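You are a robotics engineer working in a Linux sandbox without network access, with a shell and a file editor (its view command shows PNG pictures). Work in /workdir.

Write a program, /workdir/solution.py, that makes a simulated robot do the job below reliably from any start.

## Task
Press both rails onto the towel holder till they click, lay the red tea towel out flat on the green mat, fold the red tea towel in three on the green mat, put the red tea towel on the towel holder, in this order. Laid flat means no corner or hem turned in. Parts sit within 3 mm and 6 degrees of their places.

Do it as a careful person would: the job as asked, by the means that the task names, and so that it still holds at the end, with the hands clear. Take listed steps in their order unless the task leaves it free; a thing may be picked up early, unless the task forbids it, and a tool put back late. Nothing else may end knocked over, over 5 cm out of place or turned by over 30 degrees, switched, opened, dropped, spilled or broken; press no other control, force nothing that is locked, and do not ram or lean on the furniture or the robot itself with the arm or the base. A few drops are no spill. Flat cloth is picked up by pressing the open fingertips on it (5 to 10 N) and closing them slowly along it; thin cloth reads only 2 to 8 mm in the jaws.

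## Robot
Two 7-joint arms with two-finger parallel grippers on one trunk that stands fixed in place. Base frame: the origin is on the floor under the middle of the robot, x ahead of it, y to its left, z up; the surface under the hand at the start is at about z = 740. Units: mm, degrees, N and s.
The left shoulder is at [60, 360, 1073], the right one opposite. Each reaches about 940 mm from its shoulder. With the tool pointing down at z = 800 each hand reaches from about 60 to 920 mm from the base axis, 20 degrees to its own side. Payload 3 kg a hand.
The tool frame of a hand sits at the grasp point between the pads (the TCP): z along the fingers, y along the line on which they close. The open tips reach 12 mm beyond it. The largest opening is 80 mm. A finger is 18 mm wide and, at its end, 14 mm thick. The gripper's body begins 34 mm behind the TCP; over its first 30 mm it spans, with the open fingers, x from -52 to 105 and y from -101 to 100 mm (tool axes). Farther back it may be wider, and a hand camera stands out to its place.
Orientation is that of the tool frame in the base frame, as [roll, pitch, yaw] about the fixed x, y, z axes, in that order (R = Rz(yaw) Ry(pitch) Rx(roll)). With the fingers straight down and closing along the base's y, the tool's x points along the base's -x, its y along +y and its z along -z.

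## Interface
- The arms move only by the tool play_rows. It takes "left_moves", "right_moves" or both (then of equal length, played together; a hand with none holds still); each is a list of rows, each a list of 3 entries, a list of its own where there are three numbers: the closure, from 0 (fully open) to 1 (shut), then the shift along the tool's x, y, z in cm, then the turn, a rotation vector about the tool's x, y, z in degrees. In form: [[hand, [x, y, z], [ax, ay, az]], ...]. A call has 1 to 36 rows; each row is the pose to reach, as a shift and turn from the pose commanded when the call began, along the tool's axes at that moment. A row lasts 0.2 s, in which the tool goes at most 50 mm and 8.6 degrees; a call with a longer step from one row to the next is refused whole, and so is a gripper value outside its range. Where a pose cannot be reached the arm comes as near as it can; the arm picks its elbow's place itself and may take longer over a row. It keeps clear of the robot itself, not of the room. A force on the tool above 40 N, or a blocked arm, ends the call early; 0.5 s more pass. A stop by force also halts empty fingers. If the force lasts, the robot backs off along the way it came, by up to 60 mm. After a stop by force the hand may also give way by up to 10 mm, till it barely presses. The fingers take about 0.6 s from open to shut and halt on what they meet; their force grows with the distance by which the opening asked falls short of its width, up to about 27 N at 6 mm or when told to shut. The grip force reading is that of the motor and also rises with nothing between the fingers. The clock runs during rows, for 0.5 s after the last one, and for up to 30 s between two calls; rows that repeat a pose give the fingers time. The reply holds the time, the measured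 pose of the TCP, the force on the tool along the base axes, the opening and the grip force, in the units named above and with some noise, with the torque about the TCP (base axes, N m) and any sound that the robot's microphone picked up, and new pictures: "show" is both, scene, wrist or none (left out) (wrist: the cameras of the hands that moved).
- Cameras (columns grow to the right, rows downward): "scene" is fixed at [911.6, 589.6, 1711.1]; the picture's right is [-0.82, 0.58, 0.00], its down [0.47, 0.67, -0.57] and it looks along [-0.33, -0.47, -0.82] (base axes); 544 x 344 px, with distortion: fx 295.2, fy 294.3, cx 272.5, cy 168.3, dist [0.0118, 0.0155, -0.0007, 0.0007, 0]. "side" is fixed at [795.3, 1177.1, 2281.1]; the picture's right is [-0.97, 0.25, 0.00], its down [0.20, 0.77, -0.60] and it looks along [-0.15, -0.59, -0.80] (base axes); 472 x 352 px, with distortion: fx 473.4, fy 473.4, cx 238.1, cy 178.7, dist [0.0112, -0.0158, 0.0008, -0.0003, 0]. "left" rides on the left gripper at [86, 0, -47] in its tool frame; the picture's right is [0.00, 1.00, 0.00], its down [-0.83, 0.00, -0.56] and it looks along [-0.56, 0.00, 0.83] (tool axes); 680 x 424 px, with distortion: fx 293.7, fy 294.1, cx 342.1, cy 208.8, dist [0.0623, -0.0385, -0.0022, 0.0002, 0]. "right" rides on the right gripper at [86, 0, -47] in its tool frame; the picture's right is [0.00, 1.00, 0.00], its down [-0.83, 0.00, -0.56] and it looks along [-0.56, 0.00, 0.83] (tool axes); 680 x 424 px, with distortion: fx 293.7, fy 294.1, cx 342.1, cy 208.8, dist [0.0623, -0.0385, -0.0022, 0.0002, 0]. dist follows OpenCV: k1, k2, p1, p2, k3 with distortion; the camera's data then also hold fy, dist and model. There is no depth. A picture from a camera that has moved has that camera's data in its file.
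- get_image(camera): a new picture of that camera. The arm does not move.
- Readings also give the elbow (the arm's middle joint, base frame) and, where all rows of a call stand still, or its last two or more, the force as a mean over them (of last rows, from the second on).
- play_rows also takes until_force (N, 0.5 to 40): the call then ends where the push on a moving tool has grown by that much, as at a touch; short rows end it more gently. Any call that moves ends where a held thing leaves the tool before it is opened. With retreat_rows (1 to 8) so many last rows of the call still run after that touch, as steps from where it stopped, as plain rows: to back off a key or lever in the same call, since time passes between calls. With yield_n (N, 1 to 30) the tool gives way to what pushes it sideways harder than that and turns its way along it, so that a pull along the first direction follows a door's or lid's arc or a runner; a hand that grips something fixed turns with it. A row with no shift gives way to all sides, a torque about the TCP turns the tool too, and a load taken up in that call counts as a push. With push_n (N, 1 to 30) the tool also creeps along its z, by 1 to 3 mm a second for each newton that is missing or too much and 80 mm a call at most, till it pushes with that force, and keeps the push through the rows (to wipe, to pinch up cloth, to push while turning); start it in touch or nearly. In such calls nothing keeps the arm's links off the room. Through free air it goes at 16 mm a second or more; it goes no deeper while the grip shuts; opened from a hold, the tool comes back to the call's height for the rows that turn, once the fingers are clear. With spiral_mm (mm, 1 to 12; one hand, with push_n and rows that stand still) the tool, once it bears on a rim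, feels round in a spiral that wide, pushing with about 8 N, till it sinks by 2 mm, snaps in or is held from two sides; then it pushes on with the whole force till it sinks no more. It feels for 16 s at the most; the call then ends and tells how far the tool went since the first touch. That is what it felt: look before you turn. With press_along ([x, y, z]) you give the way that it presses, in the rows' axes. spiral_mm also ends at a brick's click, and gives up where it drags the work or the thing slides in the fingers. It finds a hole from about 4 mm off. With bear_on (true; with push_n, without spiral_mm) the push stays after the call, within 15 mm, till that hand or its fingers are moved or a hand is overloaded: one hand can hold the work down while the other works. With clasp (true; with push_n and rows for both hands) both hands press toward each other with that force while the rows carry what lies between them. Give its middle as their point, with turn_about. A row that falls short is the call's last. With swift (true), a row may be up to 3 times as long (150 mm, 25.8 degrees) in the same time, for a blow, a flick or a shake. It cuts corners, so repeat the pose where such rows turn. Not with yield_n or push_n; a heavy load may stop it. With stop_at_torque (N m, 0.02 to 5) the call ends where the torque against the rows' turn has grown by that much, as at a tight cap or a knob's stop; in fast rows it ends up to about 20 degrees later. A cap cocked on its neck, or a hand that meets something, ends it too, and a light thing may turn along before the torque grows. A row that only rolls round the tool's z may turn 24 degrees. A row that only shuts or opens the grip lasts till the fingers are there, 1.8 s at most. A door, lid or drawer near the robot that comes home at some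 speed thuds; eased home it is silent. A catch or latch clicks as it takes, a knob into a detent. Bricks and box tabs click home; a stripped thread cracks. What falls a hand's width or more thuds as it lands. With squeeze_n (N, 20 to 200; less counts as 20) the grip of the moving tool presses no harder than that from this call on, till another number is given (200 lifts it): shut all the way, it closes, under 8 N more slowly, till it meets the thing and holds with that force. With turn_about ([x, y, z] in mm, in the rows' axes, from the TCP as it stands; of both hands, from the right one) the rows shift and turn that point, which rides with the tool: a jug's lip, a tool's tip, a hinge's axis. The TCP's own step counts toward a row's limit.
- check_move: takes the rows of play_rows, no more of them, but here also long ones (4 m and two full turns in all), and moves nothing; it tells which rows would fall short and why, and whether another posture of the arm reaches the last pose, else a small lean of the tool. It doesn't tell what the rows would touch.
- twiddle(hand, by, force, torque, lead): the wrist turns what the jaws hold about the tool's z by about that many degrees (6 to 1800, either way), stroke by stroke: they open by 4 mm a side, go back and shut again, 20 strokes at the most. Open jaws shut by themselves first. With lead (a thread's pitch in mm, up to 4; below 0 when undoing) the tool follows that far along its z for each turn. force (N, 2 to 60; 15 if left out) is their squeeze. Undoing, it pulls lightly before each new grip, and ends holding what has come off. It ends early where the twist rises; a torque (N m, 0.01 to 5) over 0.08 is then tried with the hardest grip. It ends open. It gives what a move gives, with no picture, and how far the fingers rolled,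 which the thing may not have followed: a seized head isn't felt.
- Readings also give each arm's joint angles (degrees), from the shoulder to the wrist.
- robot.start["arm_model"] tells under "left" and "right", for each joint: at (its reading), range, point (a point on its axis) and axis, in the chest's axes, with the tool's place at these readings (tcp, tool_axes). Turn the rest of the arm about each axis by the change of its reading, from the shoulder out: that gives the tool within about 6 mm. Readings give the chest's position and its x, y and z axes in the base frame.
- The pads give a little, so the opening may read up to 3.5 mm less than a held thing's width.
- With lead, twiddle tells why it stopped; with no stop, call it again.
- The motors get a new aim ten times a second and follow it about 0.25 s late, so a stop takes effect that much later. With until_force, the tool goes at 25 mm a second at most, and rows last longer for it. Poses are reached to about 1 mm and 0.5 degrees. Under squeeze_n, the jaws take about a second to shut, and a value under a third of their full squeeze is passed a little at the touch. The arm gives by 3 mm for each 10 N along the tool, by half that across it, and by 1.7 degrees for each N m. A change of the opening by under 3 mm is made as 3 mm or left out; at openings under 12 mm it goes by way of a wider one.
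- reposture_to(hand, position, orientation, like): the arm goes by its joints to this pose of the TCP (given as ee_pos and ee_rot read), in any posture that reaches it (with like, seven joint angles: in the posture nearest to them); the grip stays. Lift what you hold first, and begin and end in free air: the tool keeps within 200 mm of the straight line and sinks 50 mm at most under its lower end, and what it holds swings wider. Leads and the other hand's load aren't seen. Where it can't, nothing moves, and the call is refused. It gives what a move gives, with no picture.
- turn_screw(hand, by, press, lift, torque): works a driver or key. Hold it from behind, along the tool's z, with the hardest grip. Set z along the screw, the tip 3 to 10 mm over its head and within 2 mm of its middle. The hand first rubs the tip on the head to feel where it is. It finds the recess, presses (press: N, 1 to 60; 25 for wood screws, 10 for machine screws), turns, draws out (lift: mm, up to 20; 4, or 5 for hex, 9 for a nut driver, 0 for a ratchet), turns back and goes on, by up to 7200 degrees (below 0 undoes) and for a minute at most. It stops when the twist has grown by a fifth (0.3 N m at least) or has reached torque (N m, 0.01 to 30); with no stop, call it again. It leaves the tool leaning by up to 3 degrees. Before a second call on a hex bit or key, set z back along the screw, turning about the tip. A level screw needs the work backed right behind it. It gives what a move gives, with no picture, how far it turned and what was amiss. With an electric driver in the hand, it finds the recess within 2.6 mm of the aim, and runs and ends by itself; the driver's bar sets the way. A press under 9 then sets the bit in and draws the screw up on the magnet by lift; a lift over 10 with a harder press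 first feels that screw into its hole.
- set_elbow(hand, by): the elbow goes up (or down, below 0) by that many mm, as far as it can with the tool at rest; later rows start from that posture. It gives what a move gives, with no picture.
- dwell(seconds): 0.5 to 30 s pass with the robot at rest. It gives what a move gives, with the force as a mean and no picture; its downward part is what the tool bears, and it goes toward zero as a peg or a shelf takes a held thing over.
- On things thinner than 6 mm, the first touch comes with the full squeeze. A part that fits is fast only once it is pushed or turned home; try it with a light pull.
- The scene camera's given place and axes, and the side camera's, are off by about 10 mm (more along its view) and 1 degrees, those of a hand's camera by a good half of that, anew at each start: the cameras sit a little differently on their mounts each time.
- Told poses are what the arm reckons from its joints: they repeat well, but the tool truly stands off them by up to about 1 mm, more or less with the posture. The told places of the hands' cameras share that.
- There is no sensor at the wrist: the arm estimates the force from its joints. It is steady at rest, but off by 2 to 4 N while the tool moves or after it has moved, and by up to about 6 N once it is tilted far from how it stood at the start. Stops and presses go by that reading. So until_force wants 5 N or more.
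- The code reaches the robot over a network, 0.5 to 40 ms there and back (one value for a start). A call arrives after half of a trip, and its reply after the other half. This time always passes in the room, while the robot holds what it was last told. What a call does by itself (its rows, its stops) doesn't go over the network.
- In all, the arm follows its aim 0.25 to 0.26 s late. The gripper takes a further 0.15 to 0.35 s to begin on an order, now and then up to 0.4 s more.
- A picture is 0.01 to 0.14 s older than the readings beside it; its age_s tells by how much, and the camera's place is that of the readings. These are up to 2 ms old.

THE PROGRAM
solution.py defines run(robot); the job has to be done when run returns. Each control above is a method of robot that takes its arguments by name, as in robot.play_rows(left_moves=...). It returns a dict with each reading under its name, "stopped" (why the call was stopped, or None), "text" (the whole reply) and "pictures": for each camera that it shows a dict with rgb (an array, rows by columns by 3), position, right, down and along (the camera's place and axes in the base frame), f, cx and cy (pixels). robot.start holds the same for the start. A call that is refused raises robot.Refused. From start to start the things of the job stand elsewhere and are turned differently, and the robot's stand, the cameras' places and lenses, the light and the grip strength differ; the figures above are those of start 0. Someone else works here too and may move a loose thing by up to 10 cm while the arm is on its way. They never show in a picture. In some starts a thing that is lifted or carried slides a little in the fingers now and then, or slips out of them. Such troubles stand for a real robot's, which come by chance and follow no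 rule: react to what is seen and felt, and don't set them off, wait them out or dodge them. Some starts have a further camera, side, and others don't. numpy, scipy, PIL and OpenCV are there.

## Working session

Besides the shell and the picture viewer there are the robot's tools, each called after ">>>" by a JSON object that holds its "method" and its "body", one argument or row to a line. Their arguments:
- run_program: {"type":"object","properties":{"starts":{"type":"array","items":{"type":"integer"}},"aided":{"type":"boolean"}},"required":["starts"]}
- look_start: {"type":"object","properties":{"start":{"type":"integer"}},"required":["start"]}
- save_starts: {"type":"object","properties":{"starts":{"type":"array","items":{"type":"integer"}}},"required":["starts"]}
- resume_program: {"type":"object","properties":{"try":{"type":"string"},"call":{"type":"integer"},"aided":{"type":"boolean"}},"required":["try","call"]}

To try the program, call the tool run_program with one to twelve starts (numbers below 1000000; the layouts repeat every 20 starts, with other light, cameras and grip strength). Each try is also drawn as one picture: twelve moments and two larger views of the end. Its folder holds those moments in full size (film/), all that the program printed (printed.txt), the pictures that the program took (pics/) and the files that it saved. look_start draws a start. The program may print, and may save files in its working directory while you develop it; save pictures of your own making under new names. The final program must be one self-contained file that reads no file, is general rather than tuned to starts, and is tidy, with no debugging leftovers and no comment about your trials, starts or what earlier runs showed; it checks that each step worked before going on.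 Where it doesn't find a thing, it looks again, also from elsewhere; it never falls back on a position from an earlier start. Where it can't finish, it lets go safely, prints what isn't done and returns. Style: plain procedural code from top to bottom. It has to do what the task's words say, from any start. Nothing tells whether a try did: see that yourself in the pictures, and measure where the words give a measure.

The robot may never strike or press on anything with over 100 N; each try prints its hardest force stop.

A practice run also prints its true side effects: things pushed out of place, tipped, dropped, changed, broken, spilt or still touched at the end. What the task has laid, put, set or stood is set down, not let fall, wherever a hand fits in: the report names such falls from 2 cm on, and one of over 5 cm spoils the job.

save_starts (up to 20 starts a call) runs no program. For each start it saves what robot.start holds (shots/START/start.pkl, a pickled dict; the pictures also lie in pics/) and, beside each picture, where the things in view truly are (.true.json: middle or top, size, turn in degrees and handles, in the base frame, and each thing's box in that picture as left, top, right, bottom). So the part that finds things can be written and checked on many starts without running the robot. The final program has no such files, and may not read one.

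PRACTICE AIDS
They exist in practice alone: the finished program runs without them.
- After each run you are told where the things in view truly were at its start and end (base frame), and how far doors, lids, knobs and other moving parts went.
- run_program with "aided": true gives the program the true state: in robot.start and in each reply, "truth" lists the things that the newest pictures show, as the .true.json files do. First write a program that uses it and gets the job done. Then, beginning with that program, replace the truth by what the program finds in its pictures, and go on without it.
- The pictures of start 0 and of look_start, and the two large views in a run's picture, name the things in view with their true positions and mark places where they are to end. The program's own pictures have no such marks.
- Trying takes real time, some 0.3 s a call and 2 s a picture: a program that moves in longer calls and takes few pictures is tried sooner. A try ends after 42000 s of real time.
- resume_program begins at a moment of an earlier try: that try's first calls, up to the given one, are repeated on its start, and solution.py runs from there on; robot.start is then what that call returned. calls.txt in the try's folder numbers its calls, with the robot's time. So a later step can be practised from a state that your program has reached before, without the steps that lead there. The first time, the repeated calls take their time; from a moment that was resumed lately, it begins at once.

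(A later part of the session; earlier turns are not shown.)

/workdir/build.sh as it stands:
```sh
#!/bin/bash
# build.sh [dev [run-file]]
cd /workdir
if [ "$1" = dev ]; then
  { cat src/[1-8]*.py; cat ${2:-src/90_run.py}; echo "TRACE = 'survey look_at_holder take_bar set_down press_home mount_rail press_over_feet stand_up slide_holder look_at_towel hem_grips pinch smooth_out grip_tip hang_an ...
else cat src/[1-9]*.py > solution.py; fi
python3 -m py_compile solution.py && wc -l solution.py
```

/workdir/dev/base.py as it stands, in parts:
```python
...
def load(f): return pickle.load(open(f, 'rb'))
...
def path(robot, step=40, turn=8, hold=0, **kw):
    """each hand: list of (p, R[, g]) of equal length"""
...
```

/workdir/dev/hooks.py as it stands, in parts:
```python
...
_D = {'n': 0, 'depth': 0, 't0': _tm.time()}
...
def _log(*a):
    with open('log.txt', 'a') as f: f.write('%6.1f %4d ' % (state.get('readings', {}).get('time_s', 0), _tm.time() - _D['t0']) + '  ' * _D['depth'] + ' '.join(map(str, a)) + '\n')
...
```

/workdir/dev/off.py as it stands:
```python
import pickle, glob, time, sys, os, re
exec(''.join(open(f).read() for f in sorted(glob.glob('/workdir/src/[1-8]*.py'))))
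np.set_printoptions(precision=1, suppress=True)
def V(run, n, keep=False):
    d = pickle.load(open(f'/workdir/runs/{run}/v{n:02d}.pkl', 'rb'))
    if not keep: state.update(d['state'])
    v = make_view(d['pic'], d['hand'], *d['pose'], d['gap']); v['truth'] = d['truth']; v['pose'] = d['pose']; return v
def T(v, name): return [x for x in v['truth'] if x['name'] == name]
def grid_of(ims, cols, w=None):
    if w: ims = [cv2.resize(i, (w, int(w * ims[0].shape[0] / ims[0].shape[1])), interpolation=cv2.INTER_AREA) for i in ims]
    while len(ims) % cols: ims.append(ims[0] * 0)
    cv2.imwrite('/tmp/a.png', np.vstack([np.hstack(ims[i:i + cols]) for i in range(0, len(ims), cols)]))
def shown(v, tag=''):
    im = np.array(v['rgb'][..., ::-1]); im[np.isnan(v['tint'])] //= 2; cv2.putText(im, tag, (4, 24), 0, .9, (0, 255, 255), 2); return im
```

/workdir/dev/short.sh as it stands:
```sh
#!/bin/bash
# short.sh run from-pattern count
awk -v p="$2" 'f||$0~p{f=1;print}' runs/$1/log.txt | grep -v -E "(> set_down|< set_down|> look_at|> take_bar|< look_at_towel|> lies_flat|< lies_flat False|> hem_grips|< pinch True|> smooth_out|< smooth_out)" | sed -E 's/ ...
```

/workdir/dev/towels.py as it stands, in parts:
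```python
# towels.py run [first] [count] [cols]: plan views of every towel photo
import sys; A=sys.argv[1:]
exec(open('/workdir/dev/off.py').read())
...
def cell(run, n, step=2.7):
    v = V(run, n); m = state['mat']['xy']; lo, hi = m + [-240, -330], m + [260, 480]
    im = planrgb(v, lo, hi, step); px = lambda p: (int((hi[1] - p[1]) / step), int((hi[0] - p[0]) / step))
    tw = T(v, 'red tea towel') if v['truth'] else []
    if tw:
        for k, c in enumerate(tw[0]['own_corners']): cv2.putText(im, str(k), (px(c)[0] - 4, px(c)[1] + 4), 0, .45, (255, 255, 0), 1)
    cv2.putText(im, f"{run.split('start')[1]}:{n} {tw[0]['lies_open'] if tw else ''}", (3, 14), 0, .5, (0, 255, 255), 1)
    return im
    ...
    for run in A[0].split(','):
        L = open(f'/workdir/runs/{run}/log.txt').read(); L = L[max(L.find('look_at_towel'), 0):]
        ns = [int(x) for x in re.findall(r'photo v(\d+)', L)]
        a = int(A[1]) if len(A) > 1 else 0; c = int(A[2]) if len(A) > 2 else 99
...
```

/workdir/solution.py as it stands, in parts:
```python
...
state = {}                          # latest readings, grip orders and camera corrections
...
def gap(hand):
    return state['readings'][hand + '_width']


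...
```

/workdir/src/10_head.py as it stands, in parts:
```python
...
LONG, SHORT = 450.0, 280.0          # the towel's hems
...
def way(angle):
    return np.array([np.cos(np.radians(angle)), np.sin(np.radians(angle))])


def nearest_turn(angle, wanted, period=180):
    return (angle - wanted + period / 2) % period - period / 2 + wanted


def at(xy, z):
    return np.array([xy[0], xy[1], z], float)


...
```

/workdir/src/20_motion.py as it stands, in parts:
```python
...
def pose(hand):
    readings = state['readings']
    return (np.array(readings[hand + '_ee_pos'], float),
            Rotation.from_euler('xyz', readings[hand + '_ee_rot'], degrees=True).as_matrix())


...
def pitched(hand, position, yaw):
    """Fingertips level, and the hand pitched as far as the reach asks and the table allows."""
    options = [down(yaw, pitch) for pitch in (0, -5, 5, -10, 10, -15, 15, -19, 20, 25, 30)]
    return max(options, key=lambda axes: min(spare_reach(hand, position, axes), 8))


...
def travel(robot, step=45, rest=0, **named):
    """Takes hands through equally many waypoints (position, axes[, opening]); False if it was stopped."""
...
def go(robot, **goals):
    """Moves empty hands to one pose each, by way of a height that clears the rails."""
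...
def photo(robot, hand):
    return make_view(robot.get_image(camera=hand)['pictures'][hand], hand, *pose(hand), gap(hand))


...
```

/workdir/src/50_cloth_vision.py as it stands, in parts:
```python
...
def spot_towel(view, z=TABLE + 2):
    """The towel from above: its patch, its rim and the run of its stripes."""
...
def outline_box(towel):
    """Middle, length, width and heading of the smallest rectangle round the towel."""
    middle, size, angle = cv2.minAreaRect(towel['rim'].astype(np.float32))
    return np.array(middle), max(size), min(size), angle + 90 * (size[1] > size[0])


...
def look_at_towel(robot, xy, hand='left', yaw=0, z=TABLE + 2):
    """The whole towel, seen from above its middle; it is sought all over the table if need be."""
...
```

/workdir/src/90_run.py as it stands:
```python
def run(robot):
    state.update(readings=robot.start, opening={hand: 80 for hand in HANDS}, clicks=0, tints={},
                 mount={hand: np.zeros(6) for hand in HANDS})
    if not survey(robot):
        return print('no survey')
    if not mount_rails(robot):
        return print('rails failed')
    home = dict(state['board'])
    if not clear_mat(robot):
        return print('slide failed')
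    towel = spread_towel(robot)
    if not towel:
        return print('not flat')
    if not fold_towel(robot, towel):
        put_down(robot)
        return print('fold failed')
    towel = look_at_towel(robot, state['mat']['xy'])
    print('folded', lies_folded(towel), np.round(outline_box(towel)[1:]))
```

View /tmp/b.png

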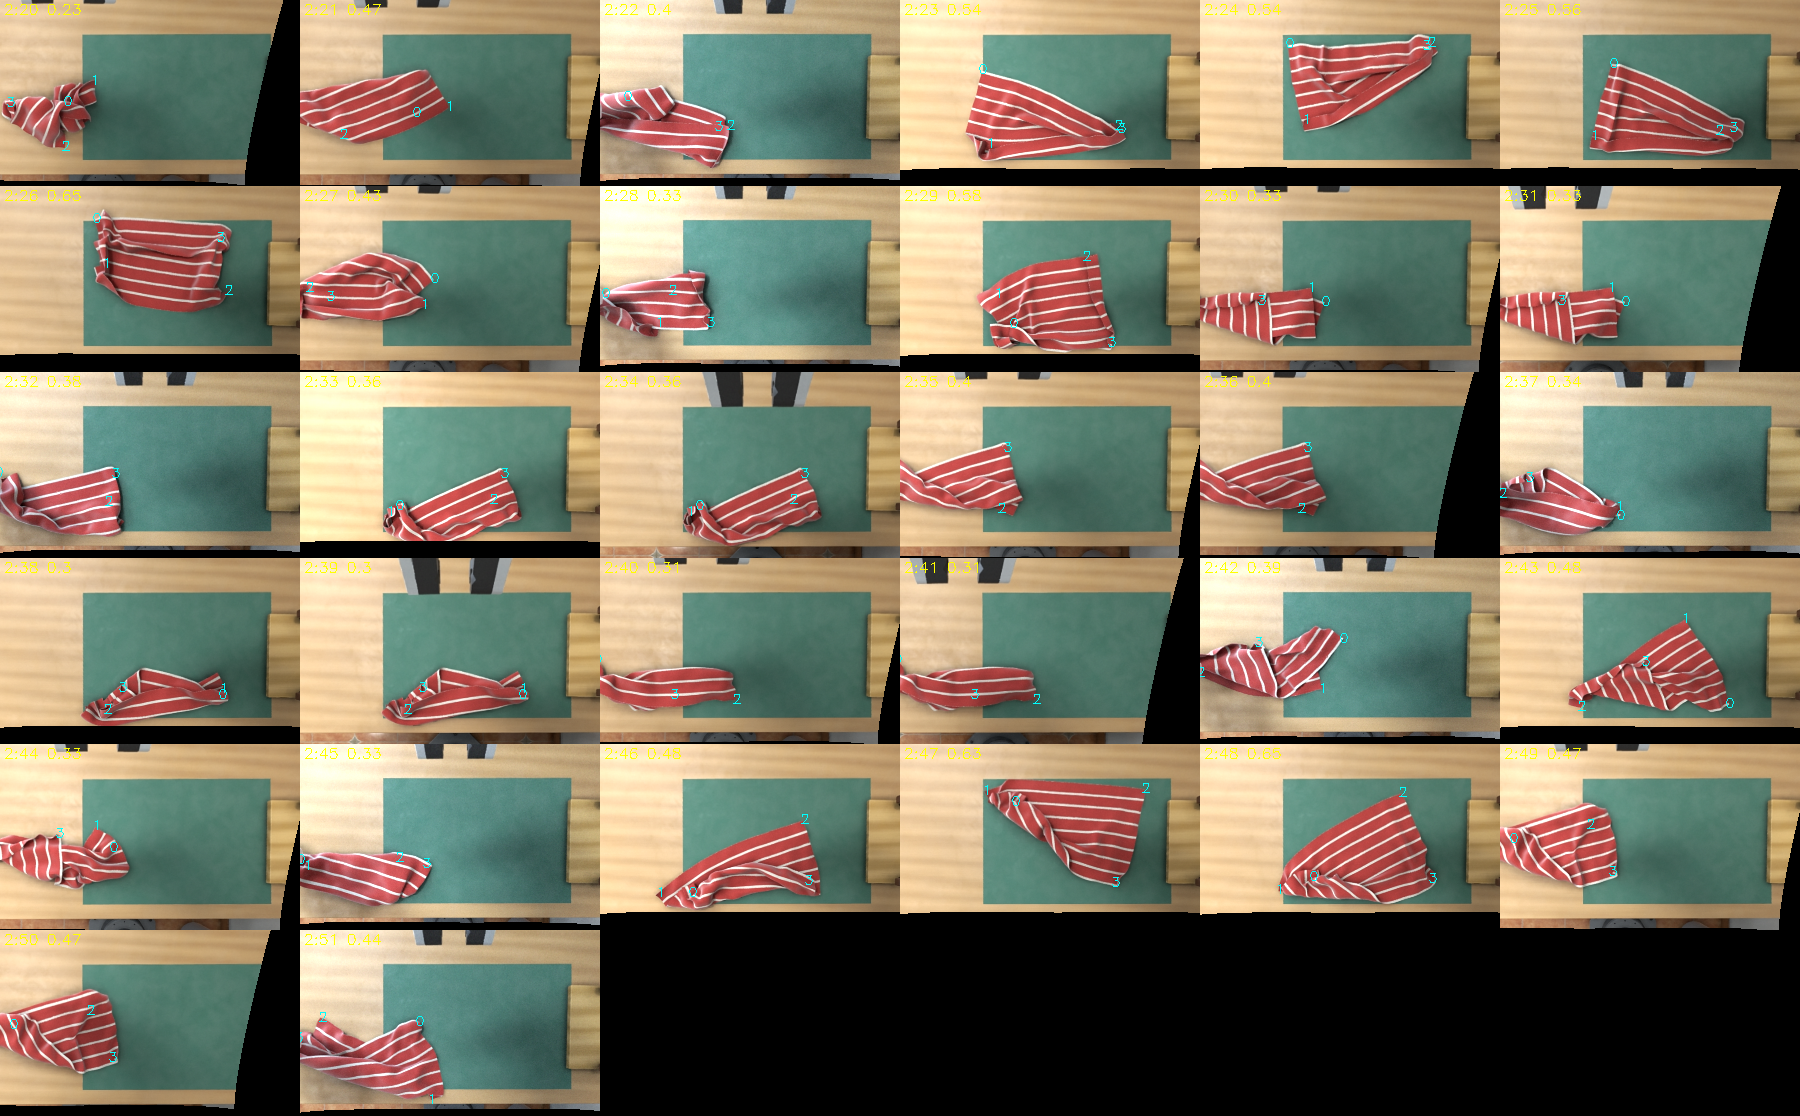

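View /tmp/a.png

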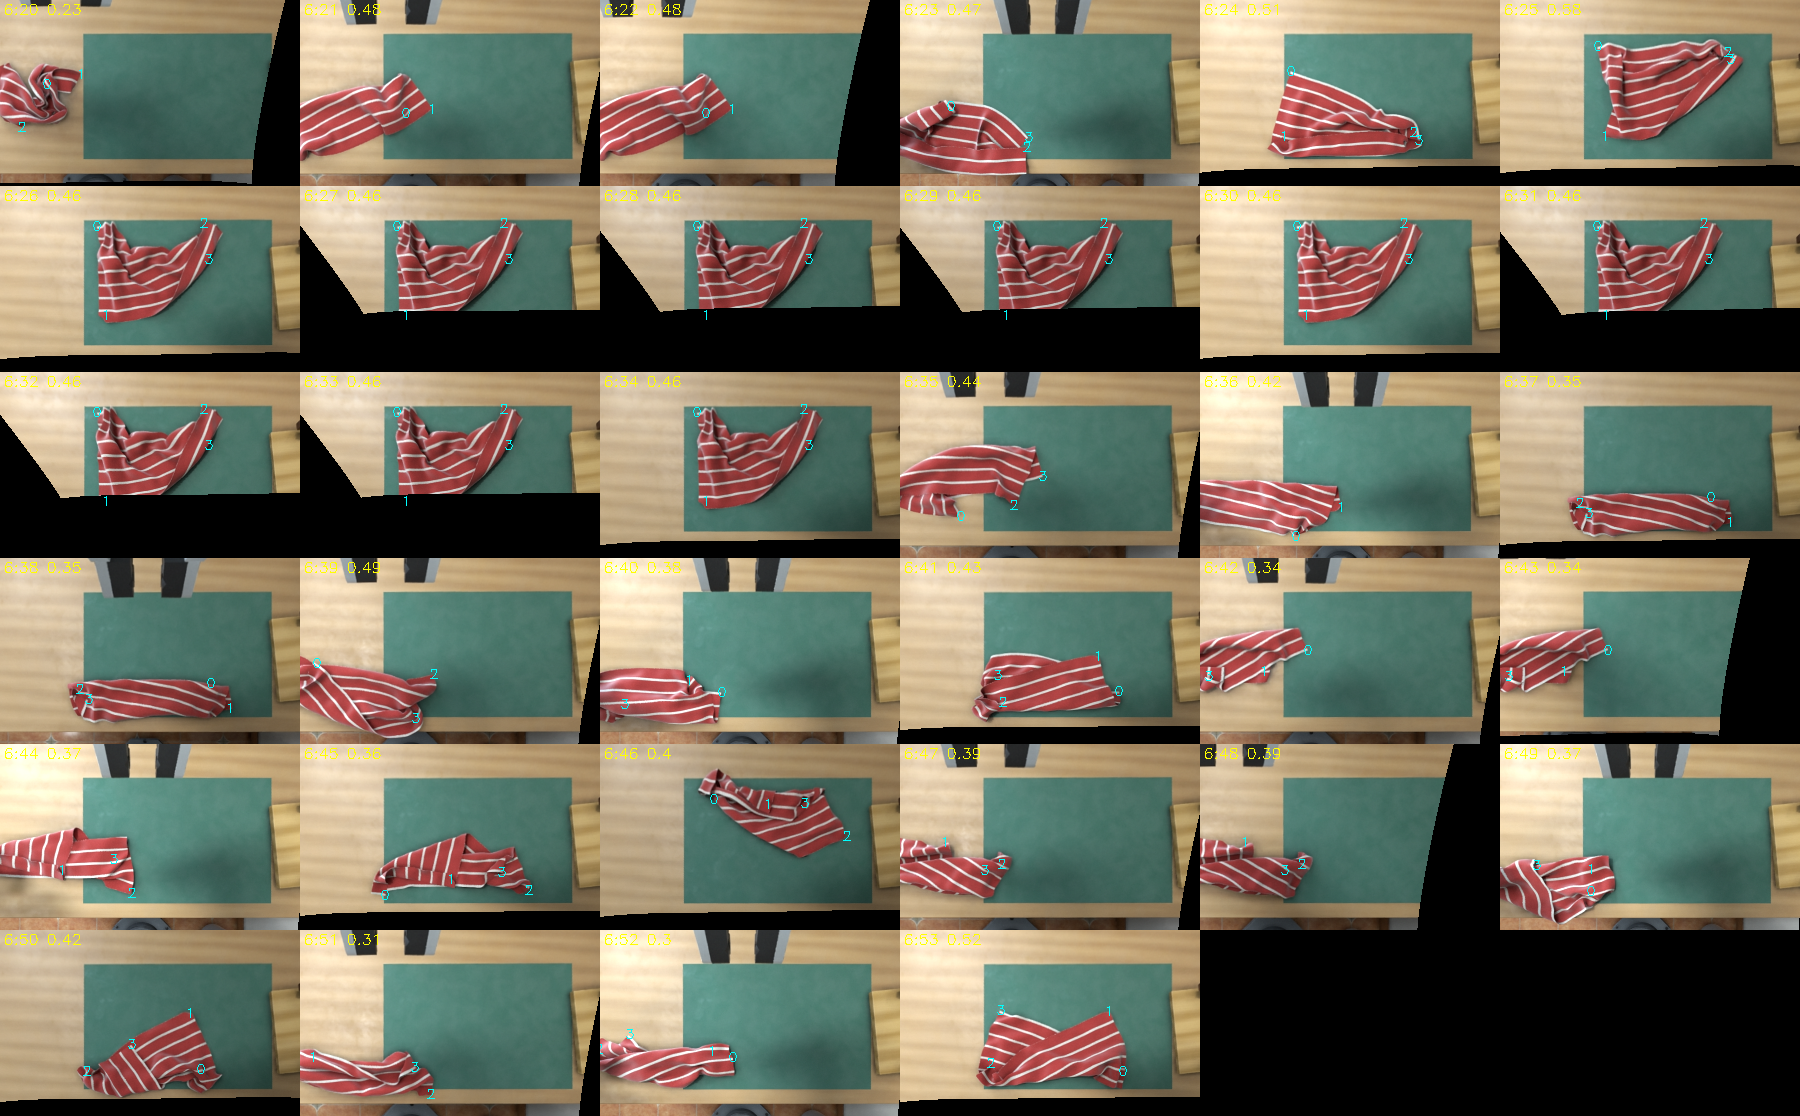

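```bash
cd /workdir && nproc; which gcc g++ cc clang; python3 -c "import mujoco" 2>&1 | tail -1; python3 -c "import numba" 2>&1 | tail -1; cat > dev/after.py <<'E'
# after.py runs pattern cols: first photo after each log line that matches
import sys; A=sys.argv[1:]; sys.argv=sys.argv[:1]; __name__='x'
exec(open('/workdir/dev/towels.py').read().replace('A=sys.argv[1:]',''))
ims=[]
for d in sorted(glob.glob(f'/workdir/runs/{A[0]}')):
    run=os.path.basename(d); armed=False
    for l in open(d+'/log.txt'):
        if re.search(A[1],l): armed=True
        m=re.search(r'photo v(\d+)',l)
        if m and armed: ims.append(cell(run,int(m.group(1)),float(A[3]) if len(A)>3 else 2.7)); armed=False
print(len(ims)); grid_of(ims[:60],int(A[2]))
E
python3 dev/after.py '013_start[47891]*' '< hang_and_lay' 7 3.0
```

```text
2
ModuleNotFoundError: No module named 'numba'
64which: no gcc in (/usr/local/sbin:/usr/local/bin:/usr/sbin:/usr/bin:/sbin:/bin)
which: no g++ in (/usr/local/sbin:/usr/local/bin:/usr/sbin:/usr/bin:/sbin:/bin)
which: no cc in (/usr/local/sbin:/usr/local/bin:/usr/sbin:/usr/bin:/sbin:/bin)
which: no clang in (/usr/local/sbin:/usr/local/bin:/usr/sbin:/usr/bin:/sbin:/bin)
```

View /tmp/a.png

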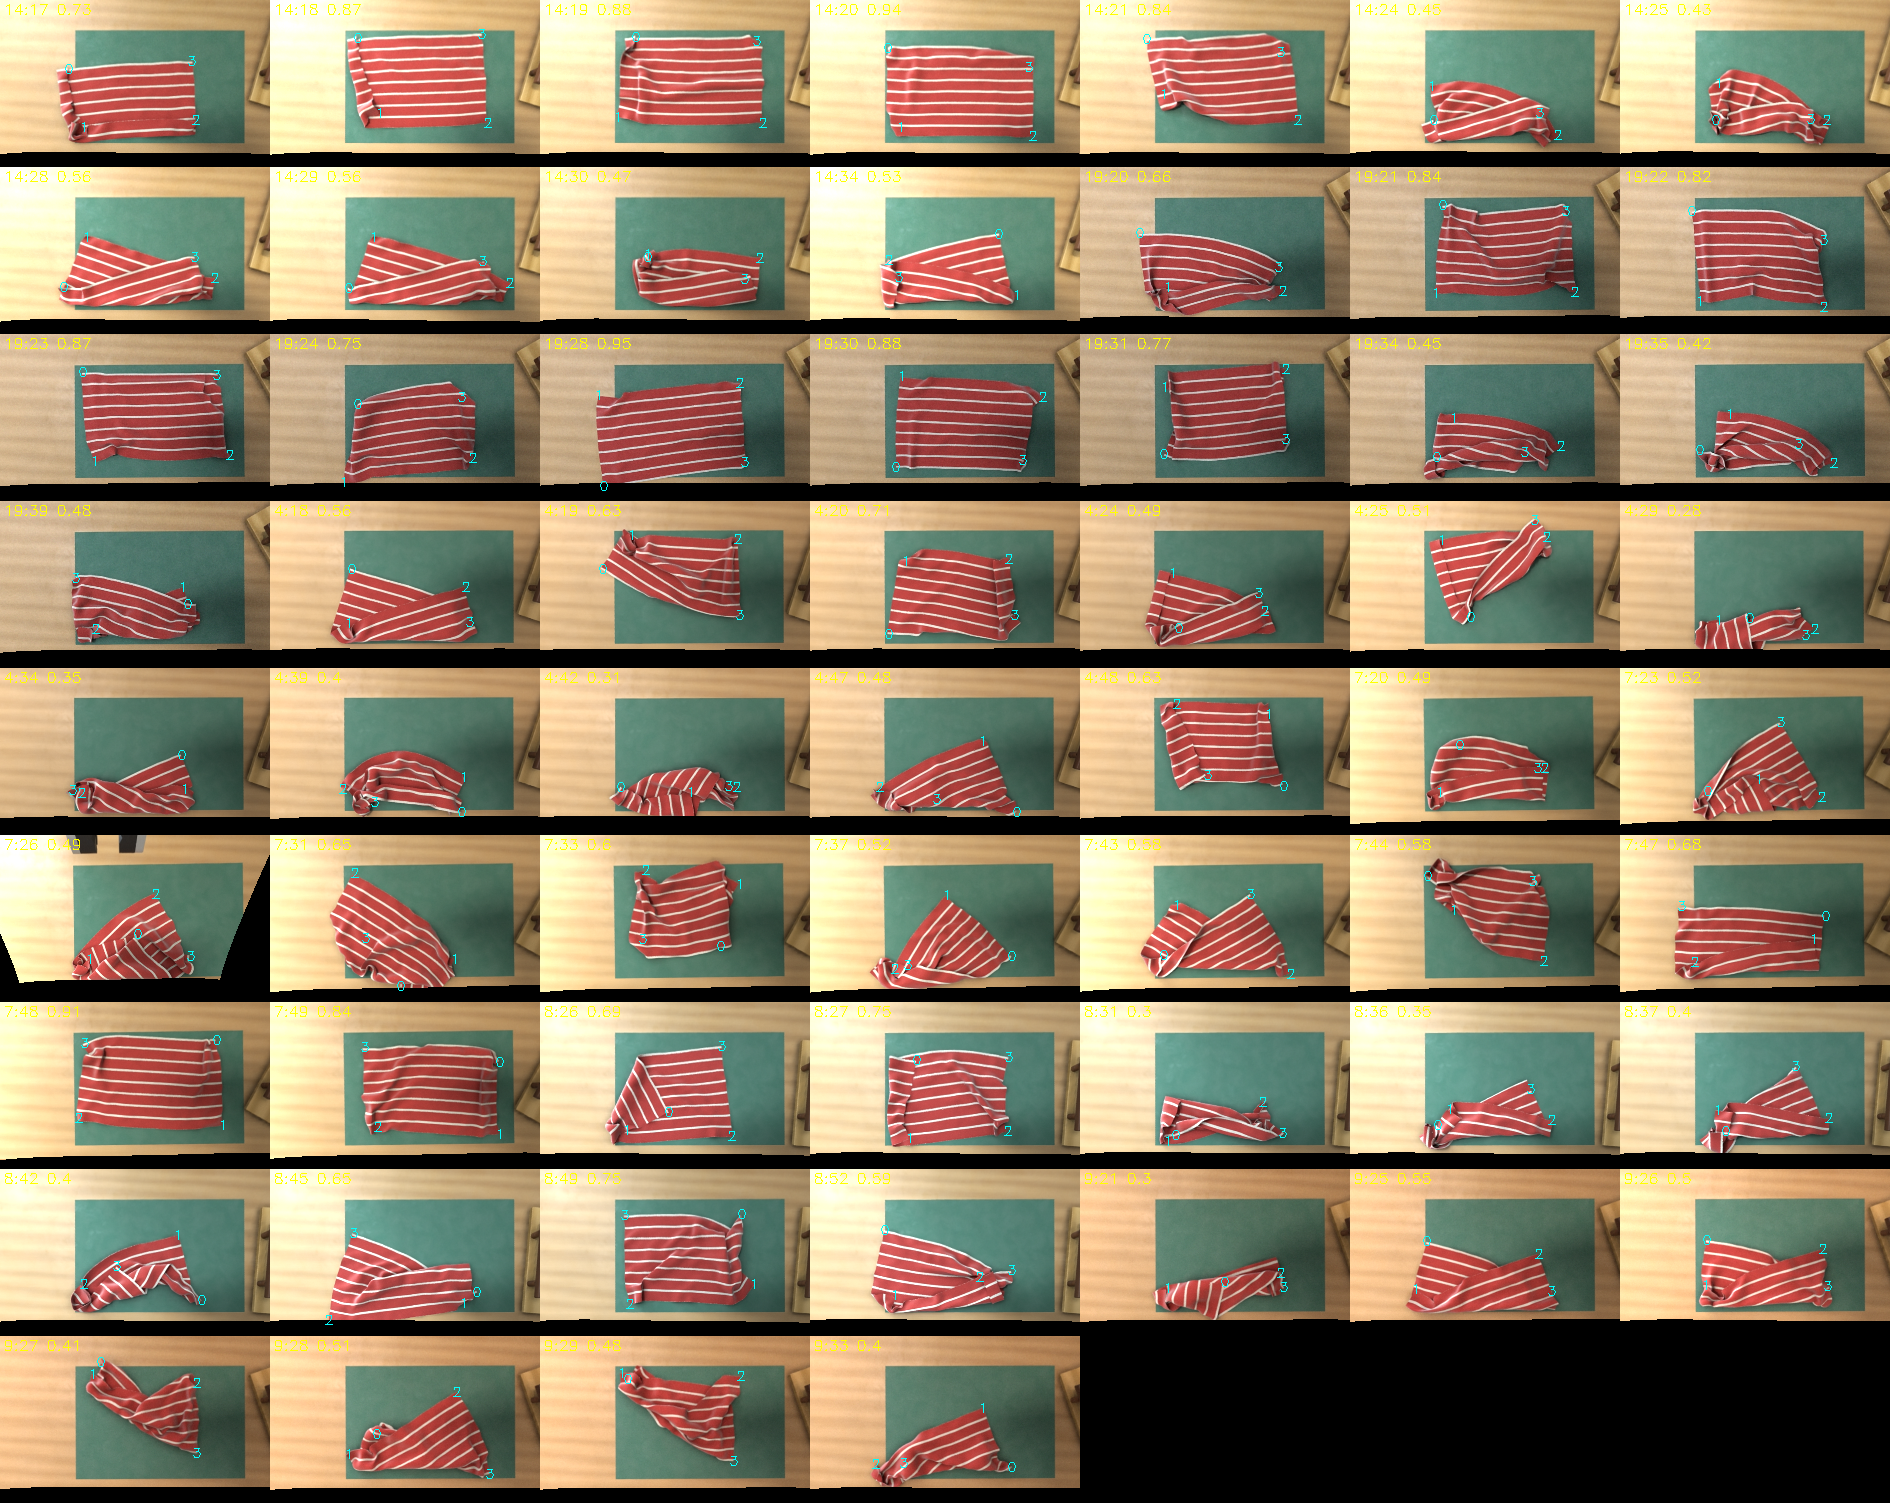

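```bash
cd /workdir && cat > dev/mk.py <<'E'
# mk.py run vNN body.py : builds a dev solution.py that resumes with the state saved at that photo
import sys, pickle, base64, subprocess, re
run, n, body = sys.argv[1:4]
d = pickle.load(open(f'/workdir/runs/{run}/v{int(n):02d}.pkl', 'rb'))
src = f'''
import pickle, base64
def run(robot):
    state.update(pickle.loads(base64.b64decode({base64.b64encode(pickle.dumps(d['state'])).decode()!r})))
    state['readings'] = robot.start
    _D['calls'] = {int(re.search(r'photo v%02d \w+ call (\d+)' % int(n), open(f'/workdir/runs/{run}/log.txt').read()).group(1))}
    trial(robot)
''' + open(body).read()
open('/tmp/resume_run.py', 'w').write(src)
subprocess.run(['/workdir/build.sh', 'dev', '/tmp/resume_run.py'])
print(re.search(r'photo v%02d \w+ call (\d+)' % int(n), open(f'/workdir/runs/{run}/log.txt').read()).group(0))
E
cat >> dev/hooks.py <<'E'
def peek(robot, tag, cam='scene'):
    r = robot.get_image(camera=cam); _D['calls'] = _D.get('calls', 0) + 1; _D['p'] = _D.get('p', 0) + 1
    cv2.imwrite('p%02d.png' % _D['p'], r['pictures'][cam]['rgb'][..., ::-1])
    T = [t for t in r.get('truth') or [] if t['name'] == 'red tea towel']
    _log('peek p%02d' % _D['p'], tag, 'call', _D['calls'], 'w', gap('left'), gap('right'), *([T[0].get('lies_open'), np.array(T[0].get('own_corners', [])).astype(int).tolist()] if T else []))
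class Late(Exception): pass
LIMIT = globals().get('LIMIT', 5400)
_play2 = play
def play(robot, rows, **o):
    if _tm.time() - _D['t0'] > LIMIT: raise Late()
    return _play2(robot, rows, **o)
E
grep -n "photo v1[5-9]" runs/013_start14/log.txt | cut -c1-120; sed -n '88,96p' runs/013_start14/calls.txt | cut -c1-150; dev/short.sh 013_start14 "photo v17" 40; grep -h "smooth_out" -A3 runs/013_start19/log.txt | grep push_n | cut -c1-200 | head
```

```text
69: 104.3  567     photo v15 left call 61 0.4 [[530, 189, 741], [610, 17, 741], [510, 354, 741], [544, 462, 741]]
79: 126.2  772   photo v16 right call 69 0.33 [[543, 284, 741], [551, 397, 765], [492, 55, 745], [480, 97, 743]]
89: 153.9 1015   photo v17 left call 81 0.73 [[671, 168, 750], [499, 124, 742], [519, -211, 751], [695, -201, 742]]
107: 180.5 1310   photo v18 left call 91 0.87 [[765, 111, 754], [540, 46, 748], [511, -277, 741], [777, -259, 744]]
126: 206.3 1491   photo v19 left call 101 0.88 [[768, 87, 749], [529, 142, 741], [511, -292, 741], [756, -276, 741]]
88 176.2 s play_rows
89 177.4 s play_rows
90 180.5 s play_rows
91 180.6 s get_image
92 183.8 s play_rows
93 185.2 s play_rows
94 191.7 s play_rows
95 192.6 s play_rows
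96 196.7 s play_rows
 153.9 1015 photo v17 left call 81 0.73
 153.9 1015 < hem_grips {grips:{left:([657.0, 155.9] -1.6) right:([682.5, -162.1] -2.3)} clean:True onward:1.0} w 14.0 13.8
 153.9 1015 > lay_by_hem ({grips:{left:([657.0, 155.9] -1.6) right:([682.5, -162.1] -2.3)} clean:True onward:1.0})
 153.9 1015 > pinch ({left:([657.0, 155.9] -1.6) right:([682.5, -162.1] -2.3)} {left:[-0.8, -28.0] right:[1.1, 28.0]})
 165.2 1134 ! call 84 {'push_n': 8} l [657.3, 127.9, 754.5] F[2.3, 1.0, 7.8] w4.5 r [685.3, -133.3, 754.2] F[0.7, -2.2, 8.0] w3.2 miss 2 []
 166.2 1148 ! call 85 {} l [655.6, 128.6, 761.3] F[0.1, 0.7, -1.1] w4.2 r [684.4, -133.8, 761.5] F[0.2, 0.1, 0.4] w3.0 miss 6 []
 166.2 1148 > hang_and_lay (148.7 {left:0 right:0} -93.1 1.0 750.0)
 174.0 1262 < hang_and_lay True w 3.5 4.5
 176.2 1292 ! call 88 {'push_n': 5} l [750.5, 93.0, 754.6] F[-0.9, -1.1, 4.4] w62.0 r [749.3, -277.5, 754.3] F[-0.1, -0.6, 5.4] w62.0 miss 9 []
 177.4 1301 < lay_by_hem [750.0, -93.1] w 62.0 62.0
 180.5 1310 photo v18 left call 91 0.87
 180.5 1310 < hem_grips {grips:{left:([747.0, 94.4] 7.3) right:([760.5, -216.1] 0.7)} clean:True onward:1.0} w 14.5 14.2
 180.5 1310 > lay_by_hem ({grips:{left:([747.0, 94.4] 7.3) right:([760.5, -216.1] 0.7)} clean:True onward:1.0})
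 180.5 1310 > pinch ({left:([747.0, 94.4] 7.3) right:([760.5, -216.1] 0.7)} {left:[3.6, -27.8] right:[-0.4, 28.0]})
 191.7 1396 ! call 94 {'push_n': 8} l [751.9, 66.2, 754.8] F[-1.1, 0.8, 7.8] w4.5 r [761.6, -189.1, 754.1] F[-0.1, -4.0, 7.9] w3.2 miss 2 []
 192.6 1404 ! call 95 {} l [750.2, 66.1, 759.9] F[0.7, 0.3, -1.2] w4.2 r [759.9, -188.4, 760.8] F[1.3, -1.1, 0.5] w3.0 miss 7 []
 192.6 1404 > hang_and_lay (148.7 {left:0 right:0} -93.1 1.0 750.0)
 200.1 1460 ! call 97 {} l [748.9, 50.9, 759.5] F[0.2, -10.4, -1.2] w3.0 r [750.1, -240.4, 759.7] F[0.6, 8.4, 0.6] w3.8 miss 5 []
 200.1 1460 < hang_and_lay True w 3.0 3.8
 202.2 1475 ! call 98 {'push_n': 5} l [750.1, 87.0, 754.2] F[-1.3, -2.8, 4.9] w62.2 r [751.1, -276.8, 754.2] F[-1.1, 2.4, 4.4] w62.5 miss 8 []
 203.3 1482 < lay_by_hem [750.0, -93.1] w 62.5 62.2
 206.3 1491 photo v19 left call 101 0.88
 206.3 1491 < hem_grips {grips:{left:([531.0, 95.9] -13.4) right:([520.5, -247.6] 6.1)} clean:True onward:-1.0} w 14.2 13.8
 206.3 1491 > lay_by_hem ({grips:{left:([531.0, 95.9] -13.4) right:([520.5, -247.6] 6.1)} clean:True onward:-1.0})
 206.3 1491 > pinch ({left:([531.0, 95.9] -13.4) right:([520.5, -247.6] 6.1)} {left:[-6.5, -27.2] right:[-3.0, 27.8]})
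 216.8 1544 ! call 104 {'push_n': 8} l [525.5, 67.3, 753.9] F[0.2, -0.7, 8.0] w3.5 r [518.9, -219.4, 758.0] F[0.1, -2.6, 8.3] w6.2 miss 3 []
 218.2 1553 > hang_and_lay (148.1 {left:0 right:0} -93.1 -1.0 490.0)
 225.5 1617 < hang_and_lay True w 2.5 3.0
 227.7 1635 ! call 108 {'push_n': 5} l [488.5, 84.1, 755.7] F[0.8, -0.3, 0.2] w62.5 r [490.2, -270.7, 757.7] F[0.2, -0.7, 0.8] w61.8 miss 4 []
 228.8 1643 < lay_by_hem [490.0, -93.1] w 62.5 61.8
 231.3 1651 photo v20 left call 111 0.94
 231.3 1651 < hem_grips {grips:{left:([724.5, 92.9] -4.6) right:([702.0, -255.1] -9.8)} clean:False onward:1.0} w 14.2 14.0
 231.3 1651 > lay_by_hem ({grips:{left:([724.5, 92.9] -4.6) right:([702.0, -255.1] -9.8)} clean:False onward:1.0})
 231.3 1651 > pinch ({left:([724.5, 92.9] -4.6) right:([702.0, -255.1] -9.8)} {left:[-2.2, -27.9] right:[4.8, 27.6]})
 242.2 1723 ! call 114 {'push_n': 8} l [723.6, 64.2, 754.0] F[-0.4, 1.6, 8.2] w2.5 r [708.0, -227.4, 755.2] F[1.5, -0.8, 7.9] w2.5 miss 2 []
 243.2 1732 ! call 115 {} l [722.4, 65.2, 759.4] F[0.0, -1.6, -0.8] w2.5 r [706.5, -227.5, 761.5] F[1.3, -0.1, 1.0] w2.5 miss 7 []
 243.2 1732 > hang_and_lay (146.4 {left:0 right:0} -55.1 1.0 750.0)
 250.4 1857 < hang_and_lay True w 2.5 2.5
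 252.6 1892 ! call 118 {'push_n': 5} l [750.9, 119.1, 754.1] F[-0.4, -2.0, 3.6] w61.8 r [749.9, -229.8, 754.8] F[0.4, 0.3, 4.7] w62.0 miss 4 []
 253.7 1906 < lay_by_hem [750.0, -55.1] w 62.0 61.8
 206.9 1435     ! call 123 {'push_n': 5} l [701.1, 135.8, 754.5] F[-0.9, -0.6, 0.3] w61.8 r [699.9, -224.0, 755.7] F[-1.0, 0.4, 3.7] w62.1 miss 5  []
 231.8 1609     ! call 133 {'push_n': 5} l [440.4, 164.6, 753.9] F[-0.7, 2.0, 1.9] w62.1 r [440.8, -175.4, 756.7] F[0.7, -1.8, 4.0] w62.4 miss 4  []
 257.2 1809     ! call 143 {'push_n': 5} l [701.4, 138.5, 754.0] F[-0.6, -2.6, 6.8] w62.4 r [700.5, -227.4, 755.3] F[0.8, -1.9, 4.2] w62.1 miss 9  []
 282.7 2219     ! call 153 {'push_n': 5} l [442.1, 165.6, 753.7] F[-3.2, -2.2, 6.6] w62.4 r [441.0, -177.6, 756.7] F[0.5, -0.3, 2.8] w62.1 miss 4  []
 382.8 3159     ! call 198 {'push_n': 5} l [439.6, 135.8, 754.2] F[-3.8, -2.0, 2.5] w61.4 r [439.8, -221.9, 757.3] F[1.8, -0.3, 4.1] w62.1 miss 5  []
 408.6 3364     ! call 208 {'push_n': 5} l [701.3, 166.3, 754.3] F[-2.6, -2.9, 3.3] w61.4 r [700.9, -176.9, 756.2] F[0.2, 0.3, 2.9] w62.1 miss 4  []
 506.6 4587     ! call 248 {'push_n': 5} l [441.2, 158.7, 757.7] F[-1.2, -1.4, 0.9] w62.1 r [440.2, -172.1, 757.4] F[-0.6, -3.2, 4.2] w61.4 miss 8  []
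```

```bash
cd /workdir && cat > /tmp/e1.py <<'E'
def touch_pose(hand, xy, yaw, z):
    p = at(xy, z); axes = pitched(hand, p, yaw); p[:2] -= 12 * axes[:2, 2]; return p, axes
def trial(robot):
    towel = spot_towel(photo(robot, 'left'))
    c, L, W, a = outline_box(towel); a = nearest_turn(a, 90); u, v = way(a), way(a - 90)
    _log('box', c, L, W, a)
    yaws = {'left': a - 180, 'right': a}
    for hand, other, s in (('left', 'right', 1), ('right', 'left', -1)):
        hp, hax = touch_pose(other, c - s * 50 * u, yaws[other], 754)
        first = touch_pose(hand, c + s * 100 * u + 55 * v, yaws[hand], 800)
        go(robot, **{other: (hp + [0, 0, 46], hax, 0), hand: first + (0,)})
        travel(robot, **{other: [(hp + [0, 0, 8], hax), (hp, hax)]})
        play(robot, {other: [pose(other) + (0,)] * 4}, push_n=16, bear_on=True)
        for t in (1, -1):
            p0, ax = touch_pose(hand, c + s * 100 * u + t * 55 * v, yaws[hand], 753.5)
            p1 = p0 + at(s * 160 * u + t * 90 * v, 0)
            travel(robot, **{hand: [(p0 + [0, 0, 30], ax), (p0 + [0, 0, 6], ax), (p0, ax)]})
            travel(robot, step=16, push_n=5, **{hand: [(p0, ax), (p1, ax)]})
            travel(robot, **{hand: [(pose(hand)[0] + [0, 0, 35], ax)]})
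            peek(robot, f'{hand} {t}')
        travel(robot, **{other: [(hp + [0, 0, 46], hax)]})
    towel = look_at_towel(robot, state['mat']['xy'])
    _log(outline_box(towel), towel['area'] / LONG / SHORT)
E
python3 dev/mk.py 013_start14 17 /tmp/e1.py
```

```text
1142 solution.py
photo v17 left call 81
```

>>> {"method": "resume_program", "body": {
  "try": "013_start14",
  "call": 81,
  "aided": true
}}

```text
start 14: the program ran to its end; ended at 192 s after 27 calls; force stops 0; side effects: none; picture: runs/014_start14/film.png
truly, at the start (base frame, mm): towel holder middle [693.0, -396.0, 754.0], turned -107.0 degrees; side rail middle [682.0, -431.0, 778.0], turned -107.0 degrees; side rail middle [703.0, -362.0, 778.0], turned -107.0 degrees; red tea towel middle [539.0, 270.0, 762.0], its own corners [[579.0, 259.0, 742.0], [608.0, 164.0, 769.0], [431.0, 311.0, 743.0], [599.0, 388.0, 751.0]], 24% lying open; green mat top [620.0, -105.0, 740.0], turned -90.0 degrees; towel holder top [693.0, -396.0, 754.0], turned -107.0 degrees
truly, at the end (base frame, mm): towel holder middle [694.0, -518.0, 754.0], turned -107.0 degrees; side rail middle [665.0, -614.0, 778.0], turned -107.0 degrees; side rail middle [723.0, -422.0, 778.0], turned -107.0 degrees; red tea towel middle [575.0, -29.0, 746.0], its own corners [[680.0, 134.0, 754.0], [516.0, 60.0, 753.0], [477.0, -225.0, 771.0], [707.0, -216.0, 743.0]], 64% lying open; green mat top [620.0, -105.0, 740.0], turned -90.0 degrees; towel holder top [694.0, -518.0, 754.0], turned -107.0 degrees
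```

```bash
cd /workdir; cut -c1-220 runs/014_start14/log.txt | sed -E 's/  +/ /g'; cat > dev/peeks.py <<'E'
# peeks.py run cols width [crop l t r b]: peeks and photos in time order
import sys, glob, os, cv2, pickle, numpy as np
A=sys.argv; fs=sorted(glob.glob(f'/workdir/runs/{A[1]}/p[0-9]*.png')+glob.glob(f'/workdir/runs/{A[1]}/v[0-9]*.pkl'))
order=[w for l in open(f'/workdir/runs/{A[1]}/log.txt') for w in l.split() if len(w)==3 and w[0] in 'pv' and w[1:].isdigit()]
w=int(A[3]); ims=[]
for n in order:
    if n[0]=='p':
        im=cv2.imread(f'/workdir/runs/{A[1]}/{n}.png')
        if len(A)>4 and im.shape[1]!=680: l,t,r,b=map(int,A[4:8]); im=im[t:b,l:r]
    else: im=pickle.load(open(f'/workdir/runs/{A[1]}/{n}.pkl','rb'))['pic']['rgb'][:330,75:605,::-1]
    im=cv2.resize(im,(w,int(w*.63)),interpolation=cv2.INTER_CUBIC); cv2.putText(im,n,(3,16),0,.55,(0,255,255),1); ims.append(im)
c=int(A[2])
while len(ims)%c: ims.append(ims[0]*0)
cv2.imwrite('/tmp/a.png',np.vstack([np.hstack(ims[i:i+c]) for i in range(0,len(ims),c)]))
E
python3 dev/peeks.py 014_start14 3 560 170 90 400 235
```

```text
 154.0 769 photo v01 left call 82 0.73 [[671, 168, 750], [499, 124, 742], [519, -211, 751], [695, -201, 742]]
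 154.0 769 box [574.84484863 -9.13317871] 404.94744873046875 226.23440551757812 93.9567244052887
 159.7 796 ! call 85 {'push_n': 16, 'bear_on': True} r [579.5, -58.7, 753.7] F[-1.6, -3.2, 15.5] w0.0 miss 1 []
 164.0 841 ! call 87 {'push_n': 5} l [700.2, 259.1, 752.3] F[-4.0, -4.4, 5.6] w0.0 miss 2 []
 164.9 851 peek p01 left 1 call 89 w 0.0 0.0 0.66 [[702, 178, 746], [520, 128, 743], [527, -209, 751], [702, -177, 742]]
 170.2 904 ! call 91 {'push_n': 5} l [411.7, 240.5, 752.4] F[0.3, 0.3, -0.8] w0.0 miss 1 []
 170.9 913 peek p02 left -1 call 93 w 0.0 0.0 0.51 [[658, 165, 755], [513, 47, 762], [493, -122, 742], [653, -187, 743]]
 171.9 920 ! call 94 {} r [576.7, -61.2, 792.4] F[0.1, -0.8, 0.2] w0.0 miss 8 []
 176.7 942 ! call 97 {'push_n': 16, 'bear_on': True} l [572.5, 40.9, 754.2] F[-1.3, 1.3, 13.4] w0.0 miss 2 []
 180.9 978 ! call 99 {'push_n': 5} r [736.9, -258.1, 752.4] F[0.0, -0.4, 2.1] w0.0 miss 1 []
 181.6 985 peek p03 right 1 call 101 w 0.0 0.0 0.56 [[680, 133, 754], [516, 60, 754], [545, -206, 748], [717, -191, 743]]
 186.9 1026 ! call 103 {'push_n': 5} r [449.2, -278.1, 752.6] F[2.4, 1.3, 3.1] w0.0 miss 1 []
 187.7 1032 peek p04 right -1 call 105 w 0.0 0.0 0.64 [[680, 134, 754], [516, 59, 753], [477, -225, 771], [707, -216, 743]]
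 188.7 1038 ! call 106 {} l [569.9, 42.6, 790.7] F[0.8, 0.6, -0.9] w0.0 miss 10 []
 188.7 1038 > look_at_towel ([620.0, -105.1])
 192.2 1046 photo v02 left call 108 0.64 [[680, 134, 754], [516, 60, 753], [477, -225, 771], [707, -216, 743]]
 192.2 1046 < look_at_towel {xy:[592.5, -42.9] area:74160.0 cut_off:False} w 14.0 14.0
 192.2 1046 (array([578.38946533, -34.21730042]), 385.8719177246094, 240.69839477539062, 92.09253144264221) 0.5885714285714286
```

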